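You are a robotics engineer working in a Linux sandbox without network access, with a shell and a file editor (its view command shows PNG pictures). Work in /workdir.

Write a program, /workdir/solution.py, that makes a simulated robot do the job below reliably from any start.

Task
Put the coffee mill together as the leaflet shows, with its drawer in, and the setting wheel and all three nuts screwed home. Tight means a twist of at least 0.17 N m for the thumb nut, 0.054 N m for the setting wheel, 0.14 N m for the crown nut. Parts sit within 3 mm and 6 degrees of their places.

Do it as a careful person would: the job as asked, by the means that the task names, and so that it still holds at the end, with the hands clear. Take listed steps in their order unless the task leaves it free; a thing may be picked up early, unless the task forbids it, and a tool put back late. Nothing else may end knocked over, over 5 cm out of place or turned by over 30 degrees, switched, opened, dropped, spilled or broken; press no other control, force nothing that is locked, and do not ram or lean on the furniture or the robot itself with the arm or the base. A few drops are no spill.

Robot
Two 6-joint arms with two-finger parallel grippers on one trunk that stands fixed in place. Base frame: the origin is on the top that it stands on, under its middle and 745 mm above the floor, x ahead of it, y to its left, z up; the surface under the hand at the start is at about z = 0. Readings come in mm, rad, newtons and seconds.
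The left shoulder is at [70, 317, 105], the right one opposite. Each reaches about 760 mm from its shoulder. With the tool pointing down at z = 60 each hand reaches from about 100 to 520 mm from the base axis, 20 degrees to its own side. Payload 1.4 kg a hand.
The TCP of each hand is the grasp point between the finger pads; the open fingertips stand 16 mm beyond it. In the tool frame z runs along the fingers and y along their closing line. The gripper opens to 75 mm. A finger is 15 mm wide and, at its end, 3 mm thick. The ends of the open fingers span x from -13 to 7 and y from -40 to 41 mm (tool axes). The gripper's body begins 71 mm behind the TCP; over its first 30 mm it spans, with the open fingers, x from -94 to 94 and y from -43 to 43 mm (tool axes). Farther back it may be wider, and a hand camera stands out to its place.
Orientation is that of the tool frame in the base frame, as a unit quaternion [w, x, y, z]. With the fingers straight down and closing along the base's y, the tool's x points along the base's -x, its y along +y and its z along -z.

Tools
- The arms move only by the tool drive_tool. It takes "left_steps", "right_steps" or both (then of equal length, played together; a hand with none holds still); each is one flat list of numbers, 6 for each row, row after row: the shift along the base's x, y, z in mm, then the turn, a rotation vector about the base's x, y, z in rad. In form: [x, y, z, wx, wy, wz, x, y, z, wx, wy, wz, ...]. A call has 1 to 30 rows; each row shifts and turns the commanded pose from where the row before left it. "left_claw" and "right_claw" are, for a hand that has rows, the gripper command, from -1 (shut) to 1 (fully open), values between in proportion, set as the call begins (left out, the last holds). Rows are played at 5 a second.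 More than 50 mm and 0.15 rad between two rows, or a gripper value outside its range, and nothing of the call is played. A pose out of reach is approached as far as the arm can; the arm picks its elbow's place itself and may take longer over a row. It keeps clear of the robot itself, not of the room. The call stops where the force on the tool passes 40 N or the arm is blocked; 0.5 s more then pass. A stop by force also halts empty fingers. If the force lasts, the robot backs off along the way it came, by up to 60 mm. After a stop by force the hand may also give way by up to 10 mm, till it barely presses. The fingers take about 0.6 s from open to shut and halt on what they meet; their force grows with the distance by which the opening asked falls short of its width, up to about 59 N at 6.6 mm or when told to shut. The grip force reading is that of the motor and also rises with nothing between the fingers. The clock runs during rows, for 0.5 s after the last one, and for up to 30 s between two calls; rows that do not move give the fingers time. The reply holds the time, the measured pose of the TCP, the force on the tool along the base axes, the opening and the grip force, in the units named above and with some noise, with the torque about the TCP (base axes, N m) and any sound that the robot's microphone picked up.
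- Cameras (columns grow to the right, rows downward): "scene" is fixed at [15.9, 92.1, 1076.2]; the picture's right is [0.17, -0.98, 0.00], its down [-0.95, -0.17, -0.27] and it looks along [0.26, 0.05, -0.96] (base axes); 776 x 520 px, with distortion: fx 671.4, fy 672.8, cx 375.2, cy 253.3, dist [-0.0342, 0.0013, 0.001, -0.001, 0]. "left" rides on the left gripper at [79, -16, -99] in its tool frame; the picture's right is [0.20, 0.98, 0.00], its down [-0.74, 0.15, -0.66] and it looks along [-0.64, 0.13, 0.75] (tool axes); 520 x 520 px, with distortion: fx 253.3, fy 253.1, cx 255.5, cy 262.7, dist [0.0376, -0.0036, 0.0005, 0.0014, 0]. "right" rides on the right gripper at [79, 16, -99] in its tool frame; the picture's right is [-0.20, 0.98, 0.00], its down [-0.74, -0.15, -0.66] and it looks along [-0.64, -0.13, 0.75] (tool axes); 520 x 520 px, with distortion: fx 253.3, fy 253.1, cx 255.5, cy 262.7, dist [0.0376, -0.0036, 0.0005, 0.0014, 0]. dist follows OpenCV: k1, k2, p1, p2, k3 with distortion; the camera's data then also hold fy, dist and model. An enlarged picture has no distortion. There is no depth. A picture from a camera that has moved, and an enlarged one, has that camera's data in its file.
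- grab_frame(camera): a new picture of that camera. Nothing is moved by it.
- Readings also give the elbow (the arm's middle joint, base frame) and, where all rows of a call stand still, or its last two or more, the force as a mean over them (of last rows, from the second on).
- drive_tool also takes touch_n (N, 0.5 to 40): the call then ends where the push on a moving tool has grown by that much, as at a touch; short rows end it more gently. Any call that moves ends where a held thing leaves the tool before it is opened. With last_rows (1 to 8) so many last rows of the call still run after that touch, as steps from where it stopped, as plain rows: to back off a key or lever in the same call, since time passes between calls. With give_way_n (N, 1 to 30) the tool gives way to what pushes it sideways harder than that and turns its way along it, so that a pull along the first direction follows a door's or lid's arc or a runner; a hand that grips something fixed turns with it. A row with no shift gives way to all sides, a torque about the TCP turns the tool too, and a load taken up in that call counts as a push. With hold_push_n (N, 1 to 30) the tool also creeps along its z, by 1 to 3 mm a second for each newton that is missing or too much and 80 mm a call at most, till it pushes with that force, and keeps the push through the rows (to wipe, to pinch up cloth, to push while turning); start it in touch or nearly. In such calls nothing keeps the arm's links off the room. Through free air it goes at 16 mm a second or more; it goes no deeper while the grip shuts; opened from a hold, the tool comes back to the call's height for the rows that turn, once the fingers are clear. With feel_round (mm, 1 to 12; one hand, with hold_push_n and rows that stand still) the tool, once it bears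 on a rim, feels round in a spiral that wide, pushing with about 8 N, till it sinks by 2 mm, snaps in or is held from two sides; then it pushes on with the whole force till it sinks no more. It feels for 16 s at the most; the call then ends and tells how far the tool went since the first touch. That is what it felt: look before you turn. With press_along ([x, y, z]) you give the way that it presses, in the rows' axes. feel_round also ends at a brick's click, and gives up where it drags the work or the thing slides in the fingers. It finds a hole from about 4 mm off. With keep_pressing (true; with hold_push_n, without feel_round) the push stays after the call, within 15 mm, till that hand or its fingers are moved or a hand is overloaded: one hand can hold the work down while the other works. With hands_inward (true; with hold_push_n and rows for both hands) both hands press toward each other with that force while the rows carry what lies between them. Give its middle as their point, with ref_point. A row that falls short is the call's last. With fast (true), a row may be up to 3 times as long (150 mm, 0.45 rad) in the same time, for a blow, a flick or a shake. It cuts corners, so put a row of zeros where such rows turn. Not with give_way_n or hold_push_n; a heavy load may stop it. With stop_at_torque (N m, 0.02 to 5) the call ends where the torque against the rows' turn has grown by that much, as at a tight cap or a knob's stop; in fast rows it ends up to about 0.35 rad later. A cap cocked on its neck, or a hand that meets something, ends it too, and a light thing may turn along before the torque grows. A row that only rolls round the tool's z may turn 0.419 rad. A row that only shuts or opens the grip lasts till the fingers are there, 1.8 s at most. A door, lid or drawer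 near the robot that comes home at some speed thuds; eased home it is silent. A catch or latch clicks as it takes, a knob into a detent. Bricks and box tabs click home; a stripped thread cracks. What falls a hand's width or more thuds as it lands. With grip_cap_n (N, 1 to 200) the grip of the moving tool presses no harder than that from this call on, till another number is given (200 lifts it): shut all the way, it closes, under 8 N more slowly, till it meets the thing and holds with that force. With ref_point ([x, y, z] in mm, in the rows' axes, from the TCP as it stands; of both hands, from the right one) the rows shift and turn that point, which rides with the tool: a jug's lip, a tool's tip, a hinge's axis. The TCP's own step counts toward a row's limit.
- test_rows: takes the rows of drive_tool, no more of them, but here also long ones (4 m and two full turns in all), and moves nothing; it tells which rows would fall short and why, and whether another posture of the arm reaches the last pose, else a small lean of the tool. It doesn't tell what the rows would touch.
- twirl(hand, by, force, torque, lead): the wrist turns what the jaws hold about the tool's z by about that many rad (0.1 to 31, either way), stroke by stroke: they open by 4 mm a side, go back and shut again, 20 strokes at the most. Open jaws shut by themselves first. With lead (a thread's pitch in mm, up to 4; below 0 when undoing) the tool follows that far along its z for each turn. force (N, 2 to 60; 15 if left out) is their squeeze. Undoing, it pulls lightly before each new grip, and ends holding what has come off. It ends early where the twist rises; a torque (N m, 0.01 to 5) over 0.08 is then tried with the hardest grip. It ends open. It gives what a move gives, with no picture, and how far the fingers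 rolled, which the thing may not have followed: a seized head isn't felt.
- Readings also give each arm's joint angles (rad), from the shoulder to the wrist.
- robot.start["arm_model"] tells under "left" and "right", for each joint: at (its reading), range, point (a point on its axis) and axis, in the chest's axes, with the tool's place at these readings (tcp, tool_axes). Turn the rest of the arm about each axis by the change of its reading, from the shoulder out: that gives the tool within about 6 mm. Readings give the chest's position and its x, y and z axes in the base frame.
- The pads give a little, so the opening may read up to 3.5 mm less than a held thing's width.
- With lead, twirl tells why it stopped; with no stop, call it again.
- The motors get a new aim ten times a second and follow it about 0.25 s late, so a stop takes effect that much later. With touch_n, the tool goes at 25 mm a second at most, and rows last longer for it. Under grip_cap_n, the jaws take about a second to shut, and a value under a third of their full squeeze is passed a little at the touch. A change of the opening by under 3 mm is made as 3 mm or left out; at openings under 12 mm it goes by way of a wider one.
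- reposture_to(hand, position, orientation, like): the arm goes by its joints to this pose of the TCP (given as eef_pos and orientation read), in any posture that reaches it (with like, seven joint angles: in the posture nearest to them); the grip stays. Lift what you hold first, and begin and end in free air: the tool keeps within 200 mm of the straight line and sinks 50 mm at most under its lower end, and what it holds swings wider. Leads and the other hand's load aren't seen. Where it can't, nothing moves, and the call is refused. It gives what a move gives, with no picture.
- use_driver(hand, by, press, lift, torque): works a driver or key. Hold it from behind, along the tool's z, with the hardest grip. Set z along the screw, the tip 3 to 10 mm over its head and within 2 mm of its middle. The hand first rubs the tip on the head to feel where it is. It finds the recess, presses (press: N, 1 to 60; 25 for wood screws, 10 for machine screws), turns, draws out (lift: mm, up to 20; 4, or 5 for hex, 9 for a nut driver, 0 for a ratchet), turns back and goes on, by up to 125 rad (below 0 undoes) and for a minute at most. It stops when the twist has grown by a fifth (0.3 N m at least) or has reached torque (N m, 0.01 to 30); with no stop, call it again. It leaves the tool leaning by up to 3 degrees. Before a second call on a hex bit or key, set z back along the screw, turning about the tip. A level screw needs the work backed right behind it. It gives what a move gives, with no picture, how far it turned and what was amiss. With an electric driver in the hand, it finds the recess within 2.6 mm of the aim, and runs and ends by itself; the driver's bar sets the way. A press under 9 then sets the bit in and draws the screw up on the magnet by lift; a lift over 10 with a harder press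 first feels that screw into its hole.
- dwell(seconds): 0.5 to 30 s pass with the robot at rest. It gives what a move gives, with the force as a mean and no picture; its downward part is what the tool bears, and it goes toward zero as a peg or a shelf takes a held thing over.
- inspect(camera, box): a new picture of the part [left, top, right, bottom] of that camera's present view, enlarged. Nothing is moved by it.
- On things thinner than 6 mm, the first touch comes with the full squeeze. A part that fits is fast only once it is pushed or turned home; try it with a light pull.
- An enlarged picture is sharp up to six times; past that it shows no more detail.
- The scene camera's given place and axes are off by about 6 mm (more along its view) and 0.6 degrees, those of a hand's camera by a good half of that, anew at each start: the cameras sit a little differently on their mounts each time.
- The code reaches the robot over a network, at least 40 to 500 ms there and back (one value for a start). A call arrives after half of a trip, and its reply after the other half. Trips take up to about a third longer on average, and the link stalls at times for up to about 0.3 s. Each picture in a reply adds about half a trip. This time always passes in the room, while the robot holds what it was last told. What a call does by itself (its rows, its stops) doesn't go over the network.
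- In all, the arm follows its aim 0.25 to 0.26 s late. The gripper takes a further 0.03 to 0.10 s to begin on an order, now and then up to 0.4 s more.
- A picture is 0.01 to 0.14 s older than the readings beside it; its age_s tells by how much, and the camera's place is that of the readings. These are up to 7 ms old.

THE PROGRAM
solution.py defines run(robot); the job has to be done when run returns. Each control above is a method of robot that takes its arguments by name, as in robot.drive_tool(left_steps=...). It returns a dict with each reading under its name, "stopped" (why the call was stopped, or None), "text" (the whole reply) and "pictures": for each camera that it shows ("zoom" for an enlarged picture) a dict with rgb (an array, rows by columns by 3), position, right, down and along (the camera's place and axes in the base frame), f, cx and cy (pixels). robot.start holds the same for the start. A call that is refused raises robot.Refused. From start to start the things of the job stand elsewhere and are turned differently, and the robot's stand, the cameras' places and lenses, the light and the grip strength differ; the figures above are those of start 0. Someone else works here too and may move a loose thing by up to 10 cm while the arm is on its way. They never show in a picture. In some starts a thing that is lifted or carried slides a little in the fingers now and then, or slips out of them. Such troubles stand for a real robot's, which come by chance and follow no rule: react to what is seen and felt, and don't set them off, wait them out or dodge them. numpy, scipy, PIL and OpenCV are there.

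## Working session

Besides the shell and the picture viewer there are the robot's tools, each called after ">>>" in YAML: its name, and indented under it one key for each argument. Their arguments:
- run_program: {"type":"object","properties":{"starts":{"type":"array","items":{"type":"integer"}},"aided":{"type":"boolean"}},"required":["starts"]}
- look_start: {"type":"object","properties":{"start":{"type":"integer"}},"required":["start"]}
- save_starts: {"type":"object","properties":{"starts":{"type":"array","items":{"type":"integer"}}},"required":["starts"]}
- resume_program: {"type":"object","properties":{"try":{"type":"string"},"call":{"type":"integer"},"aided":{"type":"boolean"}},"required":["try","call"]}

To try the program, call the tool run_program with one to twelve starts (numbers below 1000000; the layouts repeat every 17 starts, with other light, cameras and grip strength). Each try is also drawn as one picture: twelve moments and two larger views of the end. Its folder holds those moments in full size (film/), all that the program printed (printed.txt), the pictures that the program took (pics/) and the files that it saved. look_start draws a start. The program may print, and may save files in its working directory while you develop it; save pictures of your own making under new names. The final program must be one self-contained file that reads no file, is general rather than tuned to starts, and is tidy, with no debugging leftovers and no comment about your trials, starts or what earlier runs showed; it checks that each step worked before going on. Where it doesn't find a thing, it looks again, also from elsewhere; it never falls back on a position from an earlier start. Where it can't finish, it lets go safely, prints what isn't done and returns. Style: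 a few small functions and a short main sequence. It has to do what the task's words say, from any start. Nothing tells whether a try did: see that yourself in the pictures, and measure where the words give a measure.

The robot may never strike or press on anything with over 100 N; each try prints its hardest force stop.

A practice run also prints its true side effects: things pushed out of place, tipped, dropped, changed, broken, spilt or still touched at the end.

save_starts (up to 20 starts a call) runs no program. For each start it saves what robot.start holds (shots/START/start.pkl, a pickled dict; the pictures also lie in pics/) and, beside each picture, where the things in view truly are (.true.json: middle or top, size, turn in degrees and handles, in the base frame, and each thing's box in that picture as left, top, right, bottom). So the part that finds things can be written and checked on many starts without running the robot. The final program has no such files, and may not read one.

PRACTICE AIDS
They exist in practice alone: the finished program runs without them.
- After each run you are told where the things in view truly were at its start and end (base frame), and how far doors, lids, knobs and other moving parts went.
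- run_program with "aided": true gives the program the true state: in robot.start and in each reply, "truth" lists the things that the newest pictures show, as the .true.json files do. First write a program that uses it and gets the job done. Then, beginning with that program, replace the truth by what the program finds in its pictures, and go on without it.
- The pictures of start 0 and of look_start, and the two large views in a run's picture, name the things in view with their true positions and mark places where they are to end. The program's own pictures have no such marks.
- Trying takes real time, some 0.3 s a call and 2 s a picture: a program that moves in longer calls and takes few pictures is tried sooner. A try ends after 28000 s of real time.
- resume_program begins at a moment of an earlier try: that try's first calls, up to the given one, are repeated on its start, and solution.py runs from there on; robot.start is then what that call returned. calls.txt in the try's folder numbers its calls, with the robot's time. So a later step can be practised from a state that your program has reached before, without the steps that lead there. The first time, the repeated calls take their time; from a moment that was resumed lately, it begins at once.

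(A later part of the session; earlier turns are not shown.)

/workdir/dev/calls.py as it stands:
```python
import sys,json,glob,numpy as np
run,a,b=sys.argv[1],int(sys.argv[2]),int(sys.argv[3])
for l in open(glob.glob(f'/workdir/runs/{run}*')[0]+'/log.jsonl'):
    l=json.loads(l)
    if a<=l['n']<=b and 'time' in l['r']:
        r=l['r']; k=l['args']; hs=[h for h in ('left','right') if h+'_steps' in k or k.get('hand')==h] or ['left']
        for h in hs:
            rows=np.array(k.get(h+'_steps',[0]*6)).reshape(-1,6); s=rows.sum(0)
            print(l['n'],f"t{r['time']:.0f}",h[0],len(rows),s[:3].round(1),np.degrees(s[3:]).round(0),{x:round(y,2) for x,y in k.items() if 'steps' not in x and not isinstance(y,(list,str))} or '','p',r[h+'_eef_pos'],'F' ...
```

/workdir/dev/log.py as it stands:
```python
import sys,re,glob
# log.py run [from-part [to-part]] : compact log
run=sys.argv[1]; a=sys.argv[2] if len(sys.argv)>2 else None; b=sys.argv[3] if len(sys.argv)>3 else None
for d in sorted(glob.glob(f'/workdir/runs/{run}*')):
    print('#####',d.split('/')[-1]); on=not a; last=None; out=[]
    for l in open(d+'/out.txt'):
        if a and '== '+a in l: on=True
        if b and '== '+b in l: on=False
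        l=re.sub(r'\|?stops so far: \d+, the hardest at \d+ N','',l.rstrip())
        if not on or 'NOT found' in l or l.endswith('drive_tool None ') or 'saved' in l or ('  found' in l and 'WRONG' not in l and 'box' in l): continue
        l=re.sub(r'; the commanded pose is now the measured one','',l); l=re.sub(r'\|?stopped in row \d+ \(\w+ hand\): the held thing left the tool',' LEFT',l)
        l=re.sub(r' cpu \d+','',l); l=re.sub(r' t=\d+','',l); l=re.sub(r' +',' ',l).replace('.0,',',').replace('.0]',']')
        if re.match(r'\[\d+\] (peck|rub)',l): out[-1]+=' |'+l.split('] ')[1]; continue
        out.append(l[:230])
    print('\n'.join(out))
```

```bash
cd /workdir && python3 dev/calls.py 054_start163 578 612 | cut -c1-150; cat dev/off.py; python3 dev/log.py 051_start146 "first thumb" "thrust" | cut -c1-140; ls runs/054_start163/*.pkl
```

```text
579 t920 l 1 [0. 0. 0.] [0. 0. 0.] {'left_claw': -0.2} p [247.2, 87.2, 132.4] F [-0.5, -0.5, 0.2] T [-0.04, 0.03, -0.01] w 29.7 0.1 
580 t922 l 2 [ 0.7  0.7 45. ] [ 0. -0. -0.]  p [246.6, 89.5, 177.1] F [0.0, -0.6, 0.5] T [0.0, 0.05, -0.02] w 29.7 0.1 
583 t930 r 30 [ 122.8 -364.8  -16.2] [ -3.  22. -72.] {'right_claw': 1.0} p [274.1, -412.3, 173.4] F [-1.6, 1.8, -1.0] T [0.04, 0.01, -0.02] w 74.8 0.
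584 t931 r 1 [-0.5 -0.9 -0.5] [ 0. -2.  1.] {'right_claw': 1.0} p [274.7, -413.6, 173.3] F [1.6, 0.2, 2.1] T [-0.02, 0.07, 0.01] w 74.8 0.1 
585 t934 l 14 [ -93.3 -322.8  -91.6] [-10.   2.   2.] {'left_claw': 0.09} p [158.3, -229.4, 102.5] F [-1.0, 1.8, 0.4] T [-0.02, -0.01, 0.01] w 40.7 0.
586 t935 l 2 [-0.8  9.8 40.3] [-3. -1.  0.]  p [158.1, -220.8, 146.5] F [-0.9, 1.4, -0.8] T [-0.06, 0.01, -0.02] w 40.7 0.1 
587 t936 r 2 [ 0.7 -0.4 40.2] [0. 0. 0.]  p [274.6, -413.2, 213.2] F [-2.0, 0.1, -2.8] T [-0.04, -0.02, 0.03] w 74.8 0.0 
588 t938 r 7 [ -1.4  -0.5 -40.2] [-0. -0. -0.] {'right_claw': 1.0} p [273.6, -414.1, 172.6] F [1.7, 0.4, 1.8] T [0.01, -0.03, -0.06] w 74.8 0.0 
589 t942 l 15 [ 40.6 365.8  61. ] [13.  5. 37.] {'left_claw': 1.0} p [199.0, 145.5, 207.7] F [1.5, -1.3, 1.5] T [0.04, 0.04, 0.02] w 74.5 0.1 
592 t972 r 20 [-96.5 202.4  11.8] [ 1. -1. 66.] {'right_claw': 1.0} p [176.3, -212.9, 186.4] F [-1.5, 0.9, -1.0] T [0.02, -0.04, -0.06] w 74.8 0.1 
595 t987 r 20 [  96.9 -200.9  -13.4] [ -1.   1. -66.] {'right_claw': 1.0} p [274.7, -413.4, 171.9] F [2.2, 0.0, 1.2] T [0.0, 0.04, -0.03] w 74.8 0.1 
596 t990 l 16 [ -47.  -380.9 -119.8] [-11.  -4. -38.] {'left_claw': 0.09} p [158.2, -228.4, 116.8] F [-1.5, 7.2, -2.4] T [0.01, 0.01, 0.05] w 40.7 0.1
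598 t992 l 4 [ -5.5  -5.7 -40.9] [ 0. -0. -1.]  p [150.7, -235.2, 89.6] F [0.5, 1.0, -0.4] T [-0.02, 0.02, -0.03] w 40.7 0.1 
599 t993 l 3 [ 1.4  0.7 -9.6] [-1. -0. -0.]  p [150.7, -235.2, 89.5] F [-0.2, 2.1, -1.1] T [-0.02, 0.01, 0.0] w 40.7 0.1 
600 t994 l 3 [ 1.   0.5 -6.8] [-0. -0. -0.]  p [150.7, -235.2, 89.5] F [-0.1, 1.5, -1.1] T [-0.02, 0.03, -0.03] w 40.7 0.0 
601 t994 l 3 [ 0.8  0.4 -5.4] [-0. -0. -0.]  p [150.6, -235.2, 89.5] F [-0.9, 1.6, -0.8] T [0.0, -0.01, -0.01] w 40.7 0.0 
602 t995 l 3 [ 0.9  0.4 -5.4] [-0. -0. -0.]  p [150.6, -235.3, 89.6] F [-0.5, 1.4, -0.8] T [0.0, 0.0, -0.01] w 40.7 0.0 
603 t996 l 3 [ 0.9  0.5 -5.5] [-0. -0. -0.]  p [150.5, -235.3, 89.6] F [0.0, 1.6, -0.3] T [0.02, -0.01, -0.02] w 40.7 0.0 
604 t997 l 3 [ 0.9  0.5 -5.5] [-0. -0. -0.]  p [150.5, -235.3, 89.6] F [-0.2, 2.0, -1.0] T [0.02, 0.05, -0.08] w 40.7 0.1 
605 t998 l 3 [ 0.9  0.5 -5.5] [-0. -0. -0.]  p [150.5, -235.3, 89.6] F [-0.8, 1.4, 0.4] T [-0.02, -0.02, 0.03] w 40.7 0.0 
607 t999 l 6 [  0.5   0.4 -48.1] [-1. -0. -0.]  p [150.4, -235.3, 89.6] F [0.1, 1.6, -0.5] T [0.0, 0.0, 0.01] w 40.7 0.1 
608 t1000 l 3 [  0.6   0.4 -48.1] [-1. -0. -0.]  p [150.4, -235.6, 88.2] F [0.7, -1.8, 1.1] T [0.01, 0.02, -0.05] w 40.7 0.1 
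609 t1001 l 3 [  0.6   0.7 -46.7] [-1. -0. -0.]  p [150.4, -235.6, 88.1] F [1.3, -2.4, 1.1] T [-0.02, 0.04, -0.05] w 40.7 0.1 
610 t1002 l 3 [  0.6   0.7 -46.6] [-1. -0. -0.]  p [150.4, -235.6, 88.1] F [0.7, -2.0, 0.6] T [-0.01, -0.01, 0.01] w 40.7 0.1 
611 t1003 l 3 [  0.6   0.7 -46.6] [-1. -0. -0.]  p [150.3, -235.6, 88.1] F [0.6, -2.3, 1.5] T [0.01, 0.03, 0.0] w 40.7 0.0 
612 t1004 l 1 [0. 0. 0.] [0. 0. 0.] {'left_claw': -1.0} p [150.3, -235.5, 88.0] F [-0.6, -2.1, 1.1] T [0.01, 0.05, 0.02] w 0.0 33.0 
import os; os.environ['OPENBLAS_NUM_THREADS']='1'
import sys,re; sys.path.insert(0,'/workdir/dev')
from lib import *
import lib
def state(run,tag):
    w,n=pickle.load(open(glob.glob(f'/workdir/runs/{run}*')[0]+f'/state_{tag}.pkl','rb'))
    for p,q in zip(w.parts+[w.box]+w.boards,parts_in_order()+[Part('box','box')]+[Part('board','board')]*2): p.__dict__.update({k:v for k,v in q.__dict__.items() if k not in('pose','place','mate','origin')})
    return w,n
def view(run,n):
    v=load(run,n); v.pose=pickle.load(open(glob.glob(f'/workdir/runs/{run}*')[0]+f'/my/{n:04d}.pose','rb')); return v
if __name__=='__main__':
  for s in range(136,148):
    run=f'051_start{s}'; w,n=state(run,'cal')
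    L=[re.search(r'board \[([\d, ]+)\] \(([-\d.]+),([-\d.]+),[-\d.]+ yaw ([-\d.]+)',l) for l in open(f'runs/{run}/out.txt') if 'found' in l and 'board' in l and 'NOT' not in l]
    for p in w.parts: p.pose=None
    o=''
    for k in (0,1):
        T=at(float(L[k][2]),float(L[k][3]),0,float(L[k][4])); v=view(run,int(L[k+2][1])); w.link.readings.update(v.p['read']); b=w.boards[k]; fin=b.pose
        for first in (T,T@at(yaw=90)):
            g=w.locate(v,b,[first,first@at(yaw=90)],35); o+=f' | {g.support:.2f} {gap(fin,g.pose)[:2].round()} {wrap(yaw_of(g.pose)-yaw_of(fin),180):.0f}'
    print(s,o,flush=True)
##### 051_start146
[532] == first thumb nut
[545] took left 22.3 r 484 spin 7 hold [-0. 1. -1. -0. -0. -1.]
[632] >> drive_tool stopped in row 20 (left hand): the torque grew by the amount asked stopped in row 20 (left hand): the torque grew by the
[637] tighten True 123.3 [50, 3] [-60]
[641] sits True [ -0.3 -0. -0.3 0. 0. 162.5] [([-50.2, 0.6, 123], 50, 0), ([325.4, -83.8, 8], 3, 0)]
[641] == second thumb nut
[654] took left 22.9 r 540 spin 6 hold [-0. 0. -2. 0. 0. -0.]
[738] >> drive_tool stopped in row 20 (left hand): the torque grew by the amount asked stopped in row 20 (left hand): the torque grew by the
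[742] tighten True 124.4 [49, 41] [-60]
[746] sits True [ -0.3 0.1 -0.2 0. 0. 149.2] [([-50.2, 0.6, 123], 49, 0), ([49.9, -0.6, 123], 41, 0)]
runs/054_start163/state_bridge.pkl
runs/054_start163/state_burr_ring.pkl
runs/054_start163/state_burr_seat.pkl
runs/054_start163/state_cal.pkl
runs/054_start163/state_drawer.pkl
runs/054_start163/state_first_pillar.pkl
runs/054_start163/state_hopper.pkl
runs/054_start163/state_second_pillar.pkl
runs/054_start163/state_spindle.pkl
```

```bash
cd /workdir && wc -l src/*.py && cat build.sh && cat dev/ed.py && cat src/a_geometry.py src/b_models.py
```

```text
   174 src/a_geometry.py
    96 src/b_models.py
   254 src/c_vision.py
   281 src/d_arm.py
    59 src/e_calibration.py
   132 src/f_parts.py
    93 src/g_bench.py
   180 src/h_lookout.py
   157 src/i_handling.py
   276 src/j_fitting.py
   148 src/k_screwing.py
   175 src/l_workshop.py
    16 src/m_main.py
  2041 total
#!/bin/sh
# build.sh final|dev: writes solution.py
cd /workdir
if [ "$1" = final ]; then cat src/*.py > solution.py; else cp dev/dev_solution.py solution.py; fi
def sub(f,a,b,n=1):
    f='/workdir/'+f; s=open(f).read(); assert s.count(a)>=1,(f,a); assert n!=1 or s.count(a)==1,(f,a,s.count(a)); open(f,'w').write(s.replace(a,b))
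def cut(f,a,b,new):
    f='/workdir/'+f; s=open(f).read(); i=s.index(a); j=s.index(b,i) if b else len(s); open(f,'w').write(s[:i]+new+s[j:])
"""Assembles the coffee mill in the order of its leaflet.

The arms' readings are a few degrees off, so everything is placed by sight: models of the parts are fitted to the
edges in the pictures, and the held part is steered until it lies over its place. Lengths are in mm.
"""
from collections import namedtuple
from contextlib import suppress
from itertools import product, starmap

import cv2
import numpy as np
from scipy.linalg import block_diag
from scipy.spatial.transform import Rotation


# ---------------------------------------------------------------- poses

def turn(vector):
    """The pose that turns by a rotation vector (rad)."""
    pose = np.eye(4)
    pose[:3, :3] = cv2.Rodrigues(np.asarray(vector, float))[0]
    return pose


def at(x=0, y=0, z=0, yaw=0):
    """An upright pose; yaw in degrees."""
    pose = turn([0, 0, np.radians(yaw)])
    pose[:3, 3] = x, y, z
    return pose


def pitch(degrees):
    return turn([0, np.radians(degrees), 0])


def roll(degrees):
    return turn([np.radians(degrees), 0, 0])


def frame(axes, origin):
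    pose = at(*origin)
    pose[:3, :3] = Rotation.from_matrix(np.transpose(axes)).as_matrix()
    return pose


def pointing(x, y, z, heading=0, lean=0):
    """A tool pose with the fingers down, their tips leaning out along the heading."""
    return at(x, y, z, heading) @ pitch(180 - lean)


def inv(pose):
    return np.linalg.inv(pose)


def apply(pose, points):
    return np.asarray(points, float) @ pose[:3, :3].T + pose[:3, 3]


def nudge(pose, step):
    """Shifts a pose by step[:3] and turns it about its own origin by step[3:], both in the outer axes."""
    moved = turn(step[3:]) @ pose
    moved[:3, 3] = pose[:3, 3] + step[:3]
    return moved


def gap(start, end):
    """The step that nudges one pose onto another."""
    return np.r_[end[:3, 3] - start[:3, 3], Rotation.from_matrix(end[:3, :3] @ start[:3, :3].T).as_rotvec()]


def twist_at(axes, origin, point):
    """How a nudge along and about the axes at an origin shows as a nudge at another point."""
    return np.block([[axes, np.cross(axes.T, point - origin).T], [np.zeros((3, 3)), axes]])


def yaw_of(pose):
    return np.degrees(np.arctan2(pose[1, 0] - pose[0, 1], pose[0, 0] + pose[1, 1]))


def upright(pose):
    return at(*pose[:3, 3], yaw_of(pose))


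def heading_of(tool):
    return yaw_of(tool @ pitch(180))


def lean_of(tool):
    return np.degrees(np.arctan2(-tool[2, 0], -tool[2, 2]))


def tilt_of(pose):
    return np.degrees(np.arccos(np.clip(pose[2, 2], -1, 1)))


def wrap(angle, period=360):
    return (angle + period / 2) % period - period / 2


def norm(vector):
    return np.linalg.norm(vector, axis=-1)


def unit(vector):
    return vector / norm(vector)[..., None]


# ---------------------------------------------------------------- meshes

class Mesh:
    """Quads and the edges between them; each edge is (vertex, vertex, quad, quad)."""

    def __init__(self, points, quads, edges):
        self.points, self.quads, self.edges = points, quads, edges
        corners = points[quads]
        normals = np.cross(corners[:, 2] - corners[:, 0], corners[:, 3] - corners[:, 1])
        self.normals = normals / (norm(normals)[:, None] + 1e-12)
        self.sharp = (self.normals[edges[:, 2]] * self.normals[edges[:, 3]]).sum(1) < 0.8

    def __add__(self, other):
        shift = [len(self.points)] * 2 + [len(self.quads)] * 2
        return Mesh(np.vstack([self.points, other.points]), np.vstack([self.quads, other.quads + shift[0]]),
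                    np.vstack([self.edges, other.edges + shift]))

    def moved(self, pose):
        return Mesh(apply(pose, self.points), self.quads, self.edges)

    def middle(self):
        return (self.points.min(0) + self.points.max(0)) / 2


def loft(rings):
    """The skin over a sequence of counterclockwise rings of points."""
    rings = np.asarray(rings, float)
    index = np.arange(rings.shape[0] * rings.shape[1]).reshape(rings.shape[:2])
    after, before = np.roll(index, -1, 1), np.roll(index, 1, 1)
    quads = np.stack([index[:-1], after[:-1], after[1:], index[1:]], -1)
    around = np.stack([index[1:-1], after[1:-1], index[:-2], index[1:-1]], -1)
    along = np.stack([index[:-1], index[1:], before[:-1], index[:-1]], -1)
    return Mesh(rings.reshape(-1, 3), quads.reshape(-1, 4), np.vstack([around.reshape(-1, 4), along.reshape(-1, 4)]))


def lathe(*profile, x=0, y=0, sides=32):
    """A solid of revolution from (radius, z) pairs that run upward on its outside."""
    angle = np.arange(sides) * 2 * np.pi / sides
    return loft([np.c_[x + r * np.cos(angle), y + r * np.sin(angle), np.full(sides, z)] for r, z in profile])


def outline(x0, x1, y0, y1, z, corner):
    """A rectangle with rounded corners as a ring of points."""
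    centres = [(x1 - corner, y1 - corner), (x0 + corner, y1 - corner), (x0 + corner, y0 + corner),
               (x1 - corner, y0 + corner)]
    arc = np.radians([0, 22.5, 45, 67.5, 90] if corner else [45])
    return np.array([(x + corner * np.cos(a + k * np.pi / 2), y + corner * np.sin(a + k * np.pi / 2), z)
                     for k, (x, y) in enumerate(centres) for a in arc])


def solid(*rings):
    """A loft that is closed at both ends."""
    first, last = (np.zeros_like(ring, float) + np.mean(ring, 0) for ring in (rings[0], rings[-1]))
    return loft([first, *rings, last])


def block(x0, x1, y0, y1, z0, z1, corner=0, bevel=0):
    """A block with rounded upright edges and a bevel round its top."""
    rings = [outline(x0, x1, y0, y1, z, corner) for z in (z0, z1 - bevel)]
    if bevel:
        rings.append(outline(x0 + bevel, x1 - bevel, y0 + bevel, y1 - bevel, z1, corner))
    return solid(*rings)


def hole(radius, z, x=0, y=0, sides=24):
    """The mouth of a hole in an upward face."""
    return lathe((radius + 0.05, z + 0.02), (radius, z + 0.02), (radius, z), x=x, y=y, sides=sides)


# ---------------------------------------------------------------- the parts, each with its origin on its axis, at its foot

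def tube(inner, outer, height, sides=32):
    return lathe((inner, 0), (outer, 0), (outer, height), (inner, height), (inner, 0), (outer, 0), sides=sides)


def stud(x):
    return lathe((3, 61), (3, 62), (2.95, 136.5), (2, 137.5), (0, 137.5), x=x, sides=16)


MESHES = {
    "box": block(-72, 72, -85, 68, 0, 10, bevel=3) + block(-65.8, 65.8, -63.8, 63.8, 52, 62, 4)
    + block(-60.8, -41.5, -60, 60, 10, 52) + block(41.5, 60.8, -60, 60, 10, 52) + block(-41.5, 41.5, 50, 59, 10, 52)
    + hole(19, 62, sides=32) + stud(-50) + stud(50),
    "drawer": block(-45.8, 45.8, -5.3, 0, 0.6, 40.5) + block(-39.8, -36, 0, 97.7, 0, 34.1) + block(36, 39.8, 0, 97.7, 0, 34.1)
    + block(-37, 37, 97.2, 102.2, 0, 33.6) + block(-36, 36, 0, 97.2, 0, 3.3)
    + lathe((4, -1), (4, 0), (4, 6.5), (7.5, 7.5), (9, 16.5), (6, 20.2), (0, 20.2), sides=20).moved(
        at(0, -5.3, 21.2) @ roll(90)),
    "seat": block(-60.8, 60.8, -30.8, 30.8, 0, 5, 5.5)
    + lathe((30.5, 4), (30.5, 5), (30.5, 9), (28.3, 9), (26.3, 7), (26.3, 5), (0, 5))
    + hole(3.75, 5, -50) + hole(3.75, 5, 50) + hole(4.5, 5) + hole(4.5, 5, 0, -12.5) + hole(4.5, 5, 0, 12.5),
    "ring": lathe((16.5, 0), (26, 0), (26, 19), (25, 20), (20.5, 20), (16.5, 0), (26, 0)),
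    "spindle": lathe((0, 0), (15.5, 0), (8, 18), (5, 18), (5, 56.2), (4.8, 57), (4.8, 71), (5, 71.3), (5, 73.6),
                     (4.7, 73.6), (4.7, 82.5), (3, 82.5), (3, 91.8), (2, 93), (0, 93), sides=24),
    "hopper": lathe((26.6, 0), (30.2, 0), (30.2, 9), (41.5, 32), (38.2, 32), (26.6, 9), (21, 9), (21, 6), (26.6, 6),
                    (26.6, 0), (30.2, 0), sides=40),
    "pillar": tube(3.5, 7, 50.7, 24),
    "bridge": block(-60.8, 60.8, -9.8, 9.8, 0, 6, 4.4) + hole(3.7, 6, -50) + hole(3.7, 6, 50) + hole(5.6, 6),
    "nut": lathe((3.3, 0), (8, 0), (8, 3), (12.5, 3), (12.5, 12), (3.3, 12), (3.3, 0), (8, 0)),
    "washer": tube(5.5, 11, 4),
    "wheel": tube(5.4, 17, 10),
    "crank": block(-9.9, 9.9, -9.9, 9.9, 0, 8.8, 3.8) + block(9, 85, -5.5, 5.5, 0, 4.9) + block(-30, -9, -5.5, 5.5, 0, 4.9)
    + hole(5.6, 8.8, sides=4).moved(at(yaw=45)) + lathe((0, 0), (12, 0), (12, 11), (9, 14), (0, 14), x=-35.7)
    + lathe((7, 4), (7, 4.9), (12, 20), (12.1, 29.8), (7, 36), (0, 36), x=76.2, sides=24),
    "crown": lathe((0, 0), (7.5, 0), (7.5, 3), (11, 3), (11, 12), (9.3, 12), (8.5, 14), (6.8, 15.6), (4, 16.7), (0, 17)),
    "board": block(-120, 120, -135, 135, 0, 8, bevel=1.5),
}

# The things' colours, as View.tints gives them.
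TINTS = {"box": (0.48, -0.31, 4), "drawer": (0.3, -0.43, 4.6), "seat": (-0.47, -0.27, 4.4), "ring": (0, -0.03, 4.3),
         "spindle": (0.03, 0, 4.6), "hopper": (1.1, -0.06, 4.25), "pillar": (0.27, -0.9, 4.25),
         "bridge": (-0.47, -0.25, 4.35), "nut": (0.38, -0.98, 4.1), "washer": (0.03, 0, 5.4), "wheel": (0.1, -0.05, 3.75),
         "crank": (0.12, -0.1, 4.65), "crown": (0.05, -0.04, 4.65), "board": (0, -0.15, 4.5)}
# The turn after which a thing looks the same; round things are tried in steps of ROUND.
SYMMETRY, ROUND = {"box": 360, "drawer": 360, "crank": 360, "seat": 180, "bridge": 180, "board": 180}, 30
# How parts come to lie when they fall over.
TUMBLES = {"ring": [pitch(90), pitch(180)], "spindle": [pitch(98)], "pillar": [pitch(90)], "nut": [pitch(90), pitch(180)],
           "wheel": [pitch(90)], "crank": [roll(90), roll(-90)], "crown": [pitch(90), pitch(160)]}
# The stretch of the table that the hands can search, along x and y.
TABLE = (110, 640), (-680, 720)

# Sections of a finger: z in the tool frame, its span along x, and its faces' distances from the opening.
FINGER = [(-55, -64.2, 9.3, 3.75, 23.2), (-40, -54.7, 9.2, 2.85, 17.3), (-22, -37.2, 9.1, 1.4, 9.75),
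          (-8, -24.8, 8.2, 0.55, 5.55), (4, -13.7, 7.9, -0.1, 3.95), (14.5, -4.1, 7.3, -0.05, 2.05),
          (16, -2.4, 4.7, 0.45, 2.05)]
PALM = block(-90, 11, -60, 60, -78, -55) + lathe((0, -170), (30, -170), (30, -78), (0, -78), x=-44, sides=12)
TRUNK = lathe((0, 0), (50, 0), (50, 60), (30, 60), (30, 900), (0, 900), sides=12)


def fingers(opening):
    first, second = (solid(*[outline(back, front, *sorted(side * (opening / 2 + np.array(faces))), z, 0)
                             for z, back, front, *faces in FINGER]) for side in (1, -1))
    return first + second


def hand_points(opening):
    """Points on the side of the hand that faces the work: on its fingers, and a little before its body and its camera."""
    body = [(x, y, -63) for x in range(-94, 40, 22) for y in (-44, -22, 0, 22, 44)]
    camera = [(x, y, z) for x, z in ((55, -72), (75, -67), (95, -80), (110, -102)) for y in (-35, -12, 12, 35)]
    return np.vstack([fingers(opening).points, body, camera])


class Relief:
    """How high things stand on the table, each widened by a margin."""

    CELL, CELLS = 3, 640

    def __init__(self, meshes, margin):
        quads = np.vstack([mesh.points[mesh.quads] for mesh in meshes])
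        heights = np.zeros((self.CELLS, self.CELLS), np.float32)
        for quad in quads[np.argsort(quads[..., 2].max(1))]:
            cv2.fillConvexPoly(heights, self.cells(quad), quad[:, 2].max())
        size = 2 * round(margin / self.CELL) + 1
        self.heights = cv2.dilate(heights, cv2.getStructuringElement(cv2.MORPH_ELLIPSE, (size, size)))

    def cells(self, points):
        return np.clip(np.rint(points[:, :2] / self.CELL + self.CELLS / 2), 0, self.CELLS - 1).astype(np.int32)

    def under(self, points):
        return self.heights[tuple(self.cells(points).T[::-1])]

    def depth(self, points):
        """How deep the deepest of the points lies in the things."""
        return (self.under(points) - points[:, 2]).max()
```

```bash
cd /workdir && cat src/c_vision.py
```

```text
# ---------------------------------------------------------------- fitting models to pictures

class View:
    """An undistorted picture, with the pose of its camera."""

    def __init__(self, picture, pose):
        self.rgb, self.pose = picture["rgb"], pose
        self.f, self.centre = picture["f"], np.array([picture["cx"], picture["cy"]])
        self.size = np.array(self.rgb.shape[1::-1])
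        self.smooth = cv2.GaussianBlur(np.log(self.rgb.astype(np.float32) + 30), (0, 0), 0.9)
        self.maps = {}

    def pixels(self, points):
        local = apply(inv(self.pose), points)
        return self.f * local[..., :2] / np.maximum(local[..., 2:], 1e-3) + self.centre

    def holds(self, pixels, margin=3):
        return ((pixels > margin) & (pixels < self.size - 1 - margin)).all(-1)

    def on_plane(self, pixels, z):
        rays = np.insert((pixels - self.centre) / self.f, 2, 1, axis=-1) @ self.pose[:3, :3].T
        return self.pose[:3, 3] + rays * (z - self.pose[2, 3]) / rays[..., 2:]

    def hidden(self, points, meshes):
        """Which of the points lie behind a face of the meshes."""
        eye = self.pose[:3, 3]
        rays = (points - eye) * (1 - 0.7 / norm(points - eye))[:, None]
        hidden = np.zeros(len(points), bool)
        pixels = self.pixels(points)
        for mesh in meshes:
            corners = self.pixels(mesh.points)
            near = np.flatnonzero(~hidden & (pixels >= corners.min(0)).all(1) & (pixels <= corners.max(0)).all(1))
            if not len(near):
                continue
            depth = ((mesh.points[mesh.quads[:, 0]] - eye) * mesh.normals).sum(1)
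            quads = mesh.points[mesh.quads[depth < 0]] - eye
            sides = np.cross(quads, np.roll(quads, -1, 1))
            behind = rays[near] @ mesh.normals[depth < 0].T < depth[depth < 0]
            for k in range(4):
                behind &= rays[near] @ sides[:, k].T <= 1e-6
            hidden[near] = behind.any(1)
        return hidden

    def contour(self, mesh, others=(), spacing=5):
        """Points along the visible edges of a mesh, and the edges' directions."""
        eye = self.pose[:3, 3]
        front = ((mesh.points[mesh.quads[:, 0]] - eye) * mesh.normals).sum(1) < 0
        left, right = front[mesh.edges[:, 2]], front[mesh.edges[:, 3]]
        edges = mesh.edges[(left != right) | (mesh.sharp & left)]
        start, run = mesh.points[edges[:, 0]], mesh.points[edges[:, 1]] - mesh.points[edges[:, 0]]
        middle = start + run / 2 - eye
        lengths = self.f * norm(np.cross(run, middle)) / norm(middle) ** 2 / spacing
        ends = np.cumsum(lengths)
        marks = np.arange(0.5, min(ends[-1], 9000))
        edge = np.searchsorted(ends, marks)
        points = start[edge] + run[edge] * (1 - (ends[edge] - marks) / lengths[edge])[:, None]
        keep = self.holds(self.pixels(points))
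        keep[keep] = ~self.hidden(points[keep], [mesh, *others])
        return points[keep], (run[edge] / norm(run[edge])[:, None])[keep]

    def normals(self, points, directions):
        along = self.pixels(points + 0.05 * directions) - self.pixels(points)
        return along[..., ::-1] * [-1, 1] / (norm(along)[..., None] + 1e-12)

    def edges_across(self, pixels, normals, reach):
        """Offsets and strengths (0 to 1) of the clearest edges along each normal."""
        steps = np.arange(-reach - 2, reach + 3)
        lines = pixels[:, None] + steps[:, None] * normals[:, None]
        profile = sum(cv2.remap(self.smooth, (lines + side * normals[:, None, ::-1] * [1, -1]).astype(np.float32),
                                None, cv2.INTER_LINEAR, borderMode=cv2.BORDER_REPLICATE) for side in (-2, 0, 2)) / 3
        slope = norm(profile[:, 2:] - profile[:, :-2])
        before, here, after = slope[:, :-2], slope[:, 1:-1], slope[:, 2:]
        offsets = steps[2:-2] + 0.5 * (after - before) / np.maximum(2 * here - before - after, 1e-6)
        peaks = np.where((here >= before) & (here > after), here, 0)
        best = np.argsort(-peaks, 1)[:, :4]
        peaks = np.take_along_axis(peaks, best, 1)
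        strength = peaks ** 2 / (peaks ** 2 + 0.06 ** 2) * np.sqrt(peaks / (peaks[:, :1] + 1e-9))
        return np.clip(np.take_along_axis(offsets, best, 1), -reach - 1, reach + 1), strength

    def edge_maps(self, blur):
        """For eight directions, how near each pixel is to an edge of that direction, less what clutter would give."""
        if blur not in self.maps:
            image = cv2.GaussianBlur(self.smooth, (0, 0), 0.8)
            dx, dy = (cv2.Sobel(image, cv2.CV_32F, *order) for order in ((1, 0), (0, 1)))
            channel = np.argmax(dx * dx + dy * dy, 2)[..., None]
            dx, dy = (np.take_along_axis(d, channel, 2)[..., 0] for d in (dx, dy))
            edges = cv2.Canny((dx * 1000).astype(np.int16), (dy * 1000).astype(np.int16), 70, 150, L2gradient=True) > 0
            angle = np.degrees(np.arctan2(dy, dx))
            maps = []
            for k in range(8):
                off = ~(edges & (abs(wrap(angle - 22.5 * k, 180)) < 22))
                near = np.exp(-0.5 * (np.minimum(cv2.distanceTransform(off.astype(np.uint8), cv2.DIST_L2, 3), 99)
                                      / blur) ** 2)
                maps.append(near - 0.7 * cv2.blur(near, (int(10 * blur), int(10 * blur))))
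            self.maps[blur] = np.array(maps)
        return self.maps[blur]

    def match(self, points, directions, shifts, blur, mask=None):
        """How well a contour lies on the picture's edges when shifted by each of the shifts, or rows of shifts."""
        normals = self.normals(points, directions)
        bins = np.round(np.degrees(np.arctan2(normals[:, 1], normals[:, 0])) / 22.5).astype(int) % 8
        to_local = self.pose[:3, :3].astype(np.float32)
        local = np.float32((points - self.pose[:3, 3]) @ to_local) + np.float32(shifts @ to_local).reshape(len(shifts), -1, 3)
        pixels = np.rint(self.f * local[..., :2] / np.maximum(local[..., 2:], 1) + self.centre).astype(int)
        u, v = np.moveaxis(np.clip(pixels, 0, self.size - 1), -1, 0)
        return (self.edge_maps(blur)[bins, v, u] * self.holds(pixels) * (1 if mask is None else mask[v, u])).sum(1)

    def score(self, mesh, others=()):
        """How well a mesh's contour lies on the picture's edges."""
        points, directions = self.contour(mesh, others, 9)
        return self.match(points, directions, np.zeros((1, 3)), 3)[0] / np.sqrt(len(points) + 1)

    def covered(self, *meshes):
        """Which pixels the meshes cover."""
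        mask = np.zeros(self.rgb.shape[:2], np.uint8)
        for mesh in meshes:
            ahead = (apply(inv(self.pose), mesh.points)[mesh.quads, 2] > 5).all(1)
            for quad in np.int32(self.pixels(mesh.points)[mesh.quads[ahead]]):
                cv2.fillConvexPoly(mask, quad, 1)
        return mask > 0

    def tints(self):
        """For each pixel, the logarithms of red over green, of blue over green and of the brightness."""
        mixes = np.float32([[1, 0, 1 / 3], [-1, -1, 1 / 3], [0, 1, 1 / 3]])
        return np.log(cv2.blur(self.rgb, (3, 3)) + np.float32(8)) @ mixes

    def tint_of(self, mesh, others):
        tints = self.tints()[self.covered(mesh) & ~self.covered(*others)]
        return np.median(tints, 0) if len(tints) else np.zeros(3)


def likeness(tints, tint):
    return np.exp(-0.5 * norm((tints - tint) / [0.2, 0.25, 0.55]) ** 2)


def edge_terms(view, mesh, others, reach):
    """Contour points, how their pixel offsets depend on their shifts, and the edges near them."""
    points, directions = view.contour(mesh, others)
    if not len(points):
        return points, points, np.zeros((0, 4)), np.zeros((0, 4))
    pixels, normals = view.pixels(points), view.normals(points, directions)
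    depth = apply(inv(view.pose), points)[:, 2:]
    pull = np.c_[normals * view.f, -(normals * (pixels - view.centre)).sum(1)] / depth @ view.pose[:3, :3].T
    return points, pull, *view.edges_across(pixels, normals, reach)


def settle_edges(slopes, offsets, strengths, stiffness, rest, widths):
    """The step that brings the contour points onto edges, held by a spring toward the step `rest`."""
    step = np.zeros(slopes.shape[1])
    for width in widths:
        misses = offsets - (slopes @ step)[:, None]
        weights = strengths * np.exp(-0.5 * (misses / width) ** 2)
        weights /= (weights.sum(1, keepdims=True) + 0.15) * 8 * width ** 2
        firmness = slopes.T @ (slopes * weights.sum(1)[:, None]) + stiffness
        step = np.linalg.solve(firmness, slopes.T @ (weights * offsets).sum(1) + stiffness @ rest)
    support = (strengths * (abs(offsets - (slopes @ step)[:, None]) < 1.6)).max(1)
    return step, support, firmness


class Guess:
    """A mesh at a pose that may be off by `slack` along and about the axes (mm, degrees).

    A fit refines the pose and sets `support`, the share of the visible contour that lies on edges, `seen`, the number
    of contour points, and `firmness`, the inverse of the pose's covariance.
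    """

    def __init__(self, mesh, pose, slack, axes=np.eye(3)):
        self.mesh, self.pose, self.first = mesh, pose, pose
        turned = np.kron(np.eye(2), axes)
        self.stiffness = turned @ np.diag(1 / np.r_[slack[:3], np.radians(slack[3:])] ** 2) @ turned.T
        self.support, self.seen, self.firmness = 0.0, 0, self.stiffness


def fit(views, guesses, others=(), reaches=(12, 5, 3)):
    """Fits meshes to the edges in pictures, and returns the first. Further views move a little to agree with the first."""
    eyes = [Guess(None, view.pose, [1e-3] * 6 if view is views[0] else [2, 2, 2, 0.3, 0.3, 0.3]) for view in views]
    unknowns = guesses + eyes
    for reach in reaches:
        placed, terms = [guess.mesh.moved(guess.pose) for guess in guesses], []
        for eye, view in enumerate(views, len(guesses)):
            for index, mesh in enumerate(placed):
                points, pull, *edges = edge_terms(view, mesh, [*others, *placed[:index], *placed[index + 1:]], reach)
                slopes = np.zeros((len(points), len(unknowns), 6))
                for column, sign in ((index, 1), (eye, -1)):
                    slopes[:, column] = sign * np.c_[pull, np.cross(points - unknowns[column].pose[:3, 3], pull)]
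                terms.append((np.full(len(points), index), slopes.reshape(len(points), 6 * len(unknowns)), *edges))
        owners, *terms = map(np.concatenate, zip(*terms))
        step, support, firmness = settle_edges(
            *terms, block_diag(*[guess.stiffness for guess in unknowns]),
            np.concatenate([gap(guess.pose, guess.first) for guess in unknowns]),
            np.geomspace(reach / 2, max(reach / 6, 0.8), 8))
        for index, guess in enumerate(unknowns):
            own = slice(6 * index, 6 * index + 6)
            guess.pose, guess.firmness, guess.seen = nudge(guess.pose, step[own]), firmness[own, own], sum(owners == index)
            guess.support = support[owners == index].sum() / max(guess.seen, 15)
        for view, eye in zip(views, eyes):
            view.pose = eye.pose
    return guesses[0]


def best_of(guesses):
    return max(guesses, key=lambda guess: guess.support)


def slide(view, mesh, pose, reach, others=(), axes=None, yaws=(0,)):
    """Shifts a mesh by up to `reach`, across the view or along two axes, and turns it, to where its contour fits best."""
    pixel = norm(pose[:3, 3] - view.pose[:3, 3]) / view.f
    stride = max(2, reach / pixel / 40)
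    steps = np.arange(-reach, reach, stride * pixel)
    shifts = np.stack(np.meshgrid(steps, steps), -1).reshape(-1, 2) @ (view.pose if axes is None else axes)[:3, :2].T
    best = (0, pose)
    for yaw in yaws:
        points, directions = view.contour(mesh.moved(pose @ at(yaw=yaw)), others, spacing=9)
        if len(points) >= 8:
            scores = view.match(points, directions, shifts, 3 if stride < 4 else 5) / np.sqrt(len(points))
            best = max(best, (scores.max(), at(*shifts[scores.argmax()]) @ pose @ at(yaw=yaw)), key=lambda pair: pair[0])
    return best[1]


def search(view, mesh, tint, rest, symmetry, others):
    """Where on the table a mesh may be, as (score, pose); rest is how it lies there, but for its place and turn."""
    eye, side = view.pose[:3, 3], view.pose[2, 3] / 4
    coloured = cv2.dilate(likeness(view.tints(), tint) * ~view.covered(*others), np.ones((9, 9)))
    cells = np.mgrid[slice(*TABLE[0], side), slice(*TABLE[1], side), 0:1].reshape(3, -1).T
    found = []
    for cell in cells[view.holds(view.pixels(cells), -20) & (norm(cells - eye) < 2.2 * eye[2])]:
        pixel = norm(cell - eye) / view.f
        size = norm(np.ptp(mesh.points, axis=0)) / pixel
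        blur = int(np.clip(size / 30, 2, 5))
        steps = np.arange(-side / 2, side / 2 + blur * pixel, blur * pixel)
        shifts = np.stack(np.meshgrid(steps, steps, [0]), -1).reshape(-1, 3)
        best = (0, None)
        for yaw in np.arange(0, symmetry, np.clip(280 * blur / size, 4, 15)) if symmetry > ROUND else [0]:
            pose = at(*cell, yaw) @ rest
            points, directions = view.contour(mesh.moved(pose), spacing=np.clip(size / 12, 3, 12))
            if len(points) > 15:
                scores = view.match(points, directions, shifts, blur, coloured) / (len(points) + 15)
                best = max(best, (scores.max(), at(*shifts[scores.argmax()]) @ pose), key=lambda pair: pair[0])
        if best[0] > 0.1:
            found.append(best)
    return found


def swivel(view, mesh, pose, others=()):
    """Turns a mesh about the camera, by up to 9 degrees about each of its axes, to where its contour fits best."""
    eye, best = view.pose[:3, 3], (0, np.zeros(3))
    points, directions = view.contour(mesh.moved(pose), others, spacing=9)
    for twist in np.arange(-9, 9.1, 1.5):
        turns = np.radians(np.insert(np.mgrid[-9:9.1:0.5, -9:9.1:0.5].reshape(2, -1).T, 2, twist, 1)) @ view.pose[:3, :3].T
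        scores = view.match(points, directions, np.cross(turns[:, None], points - eye), 5) * (1 - 5 * norm(turns) ** 2)
        best = max(best, (scores.max(), turns[scores.argmax()]), key=lambda pair: pair[0])
    return at(*eye) @ turn(best[1]) @ at(*-eye) @ pose
```

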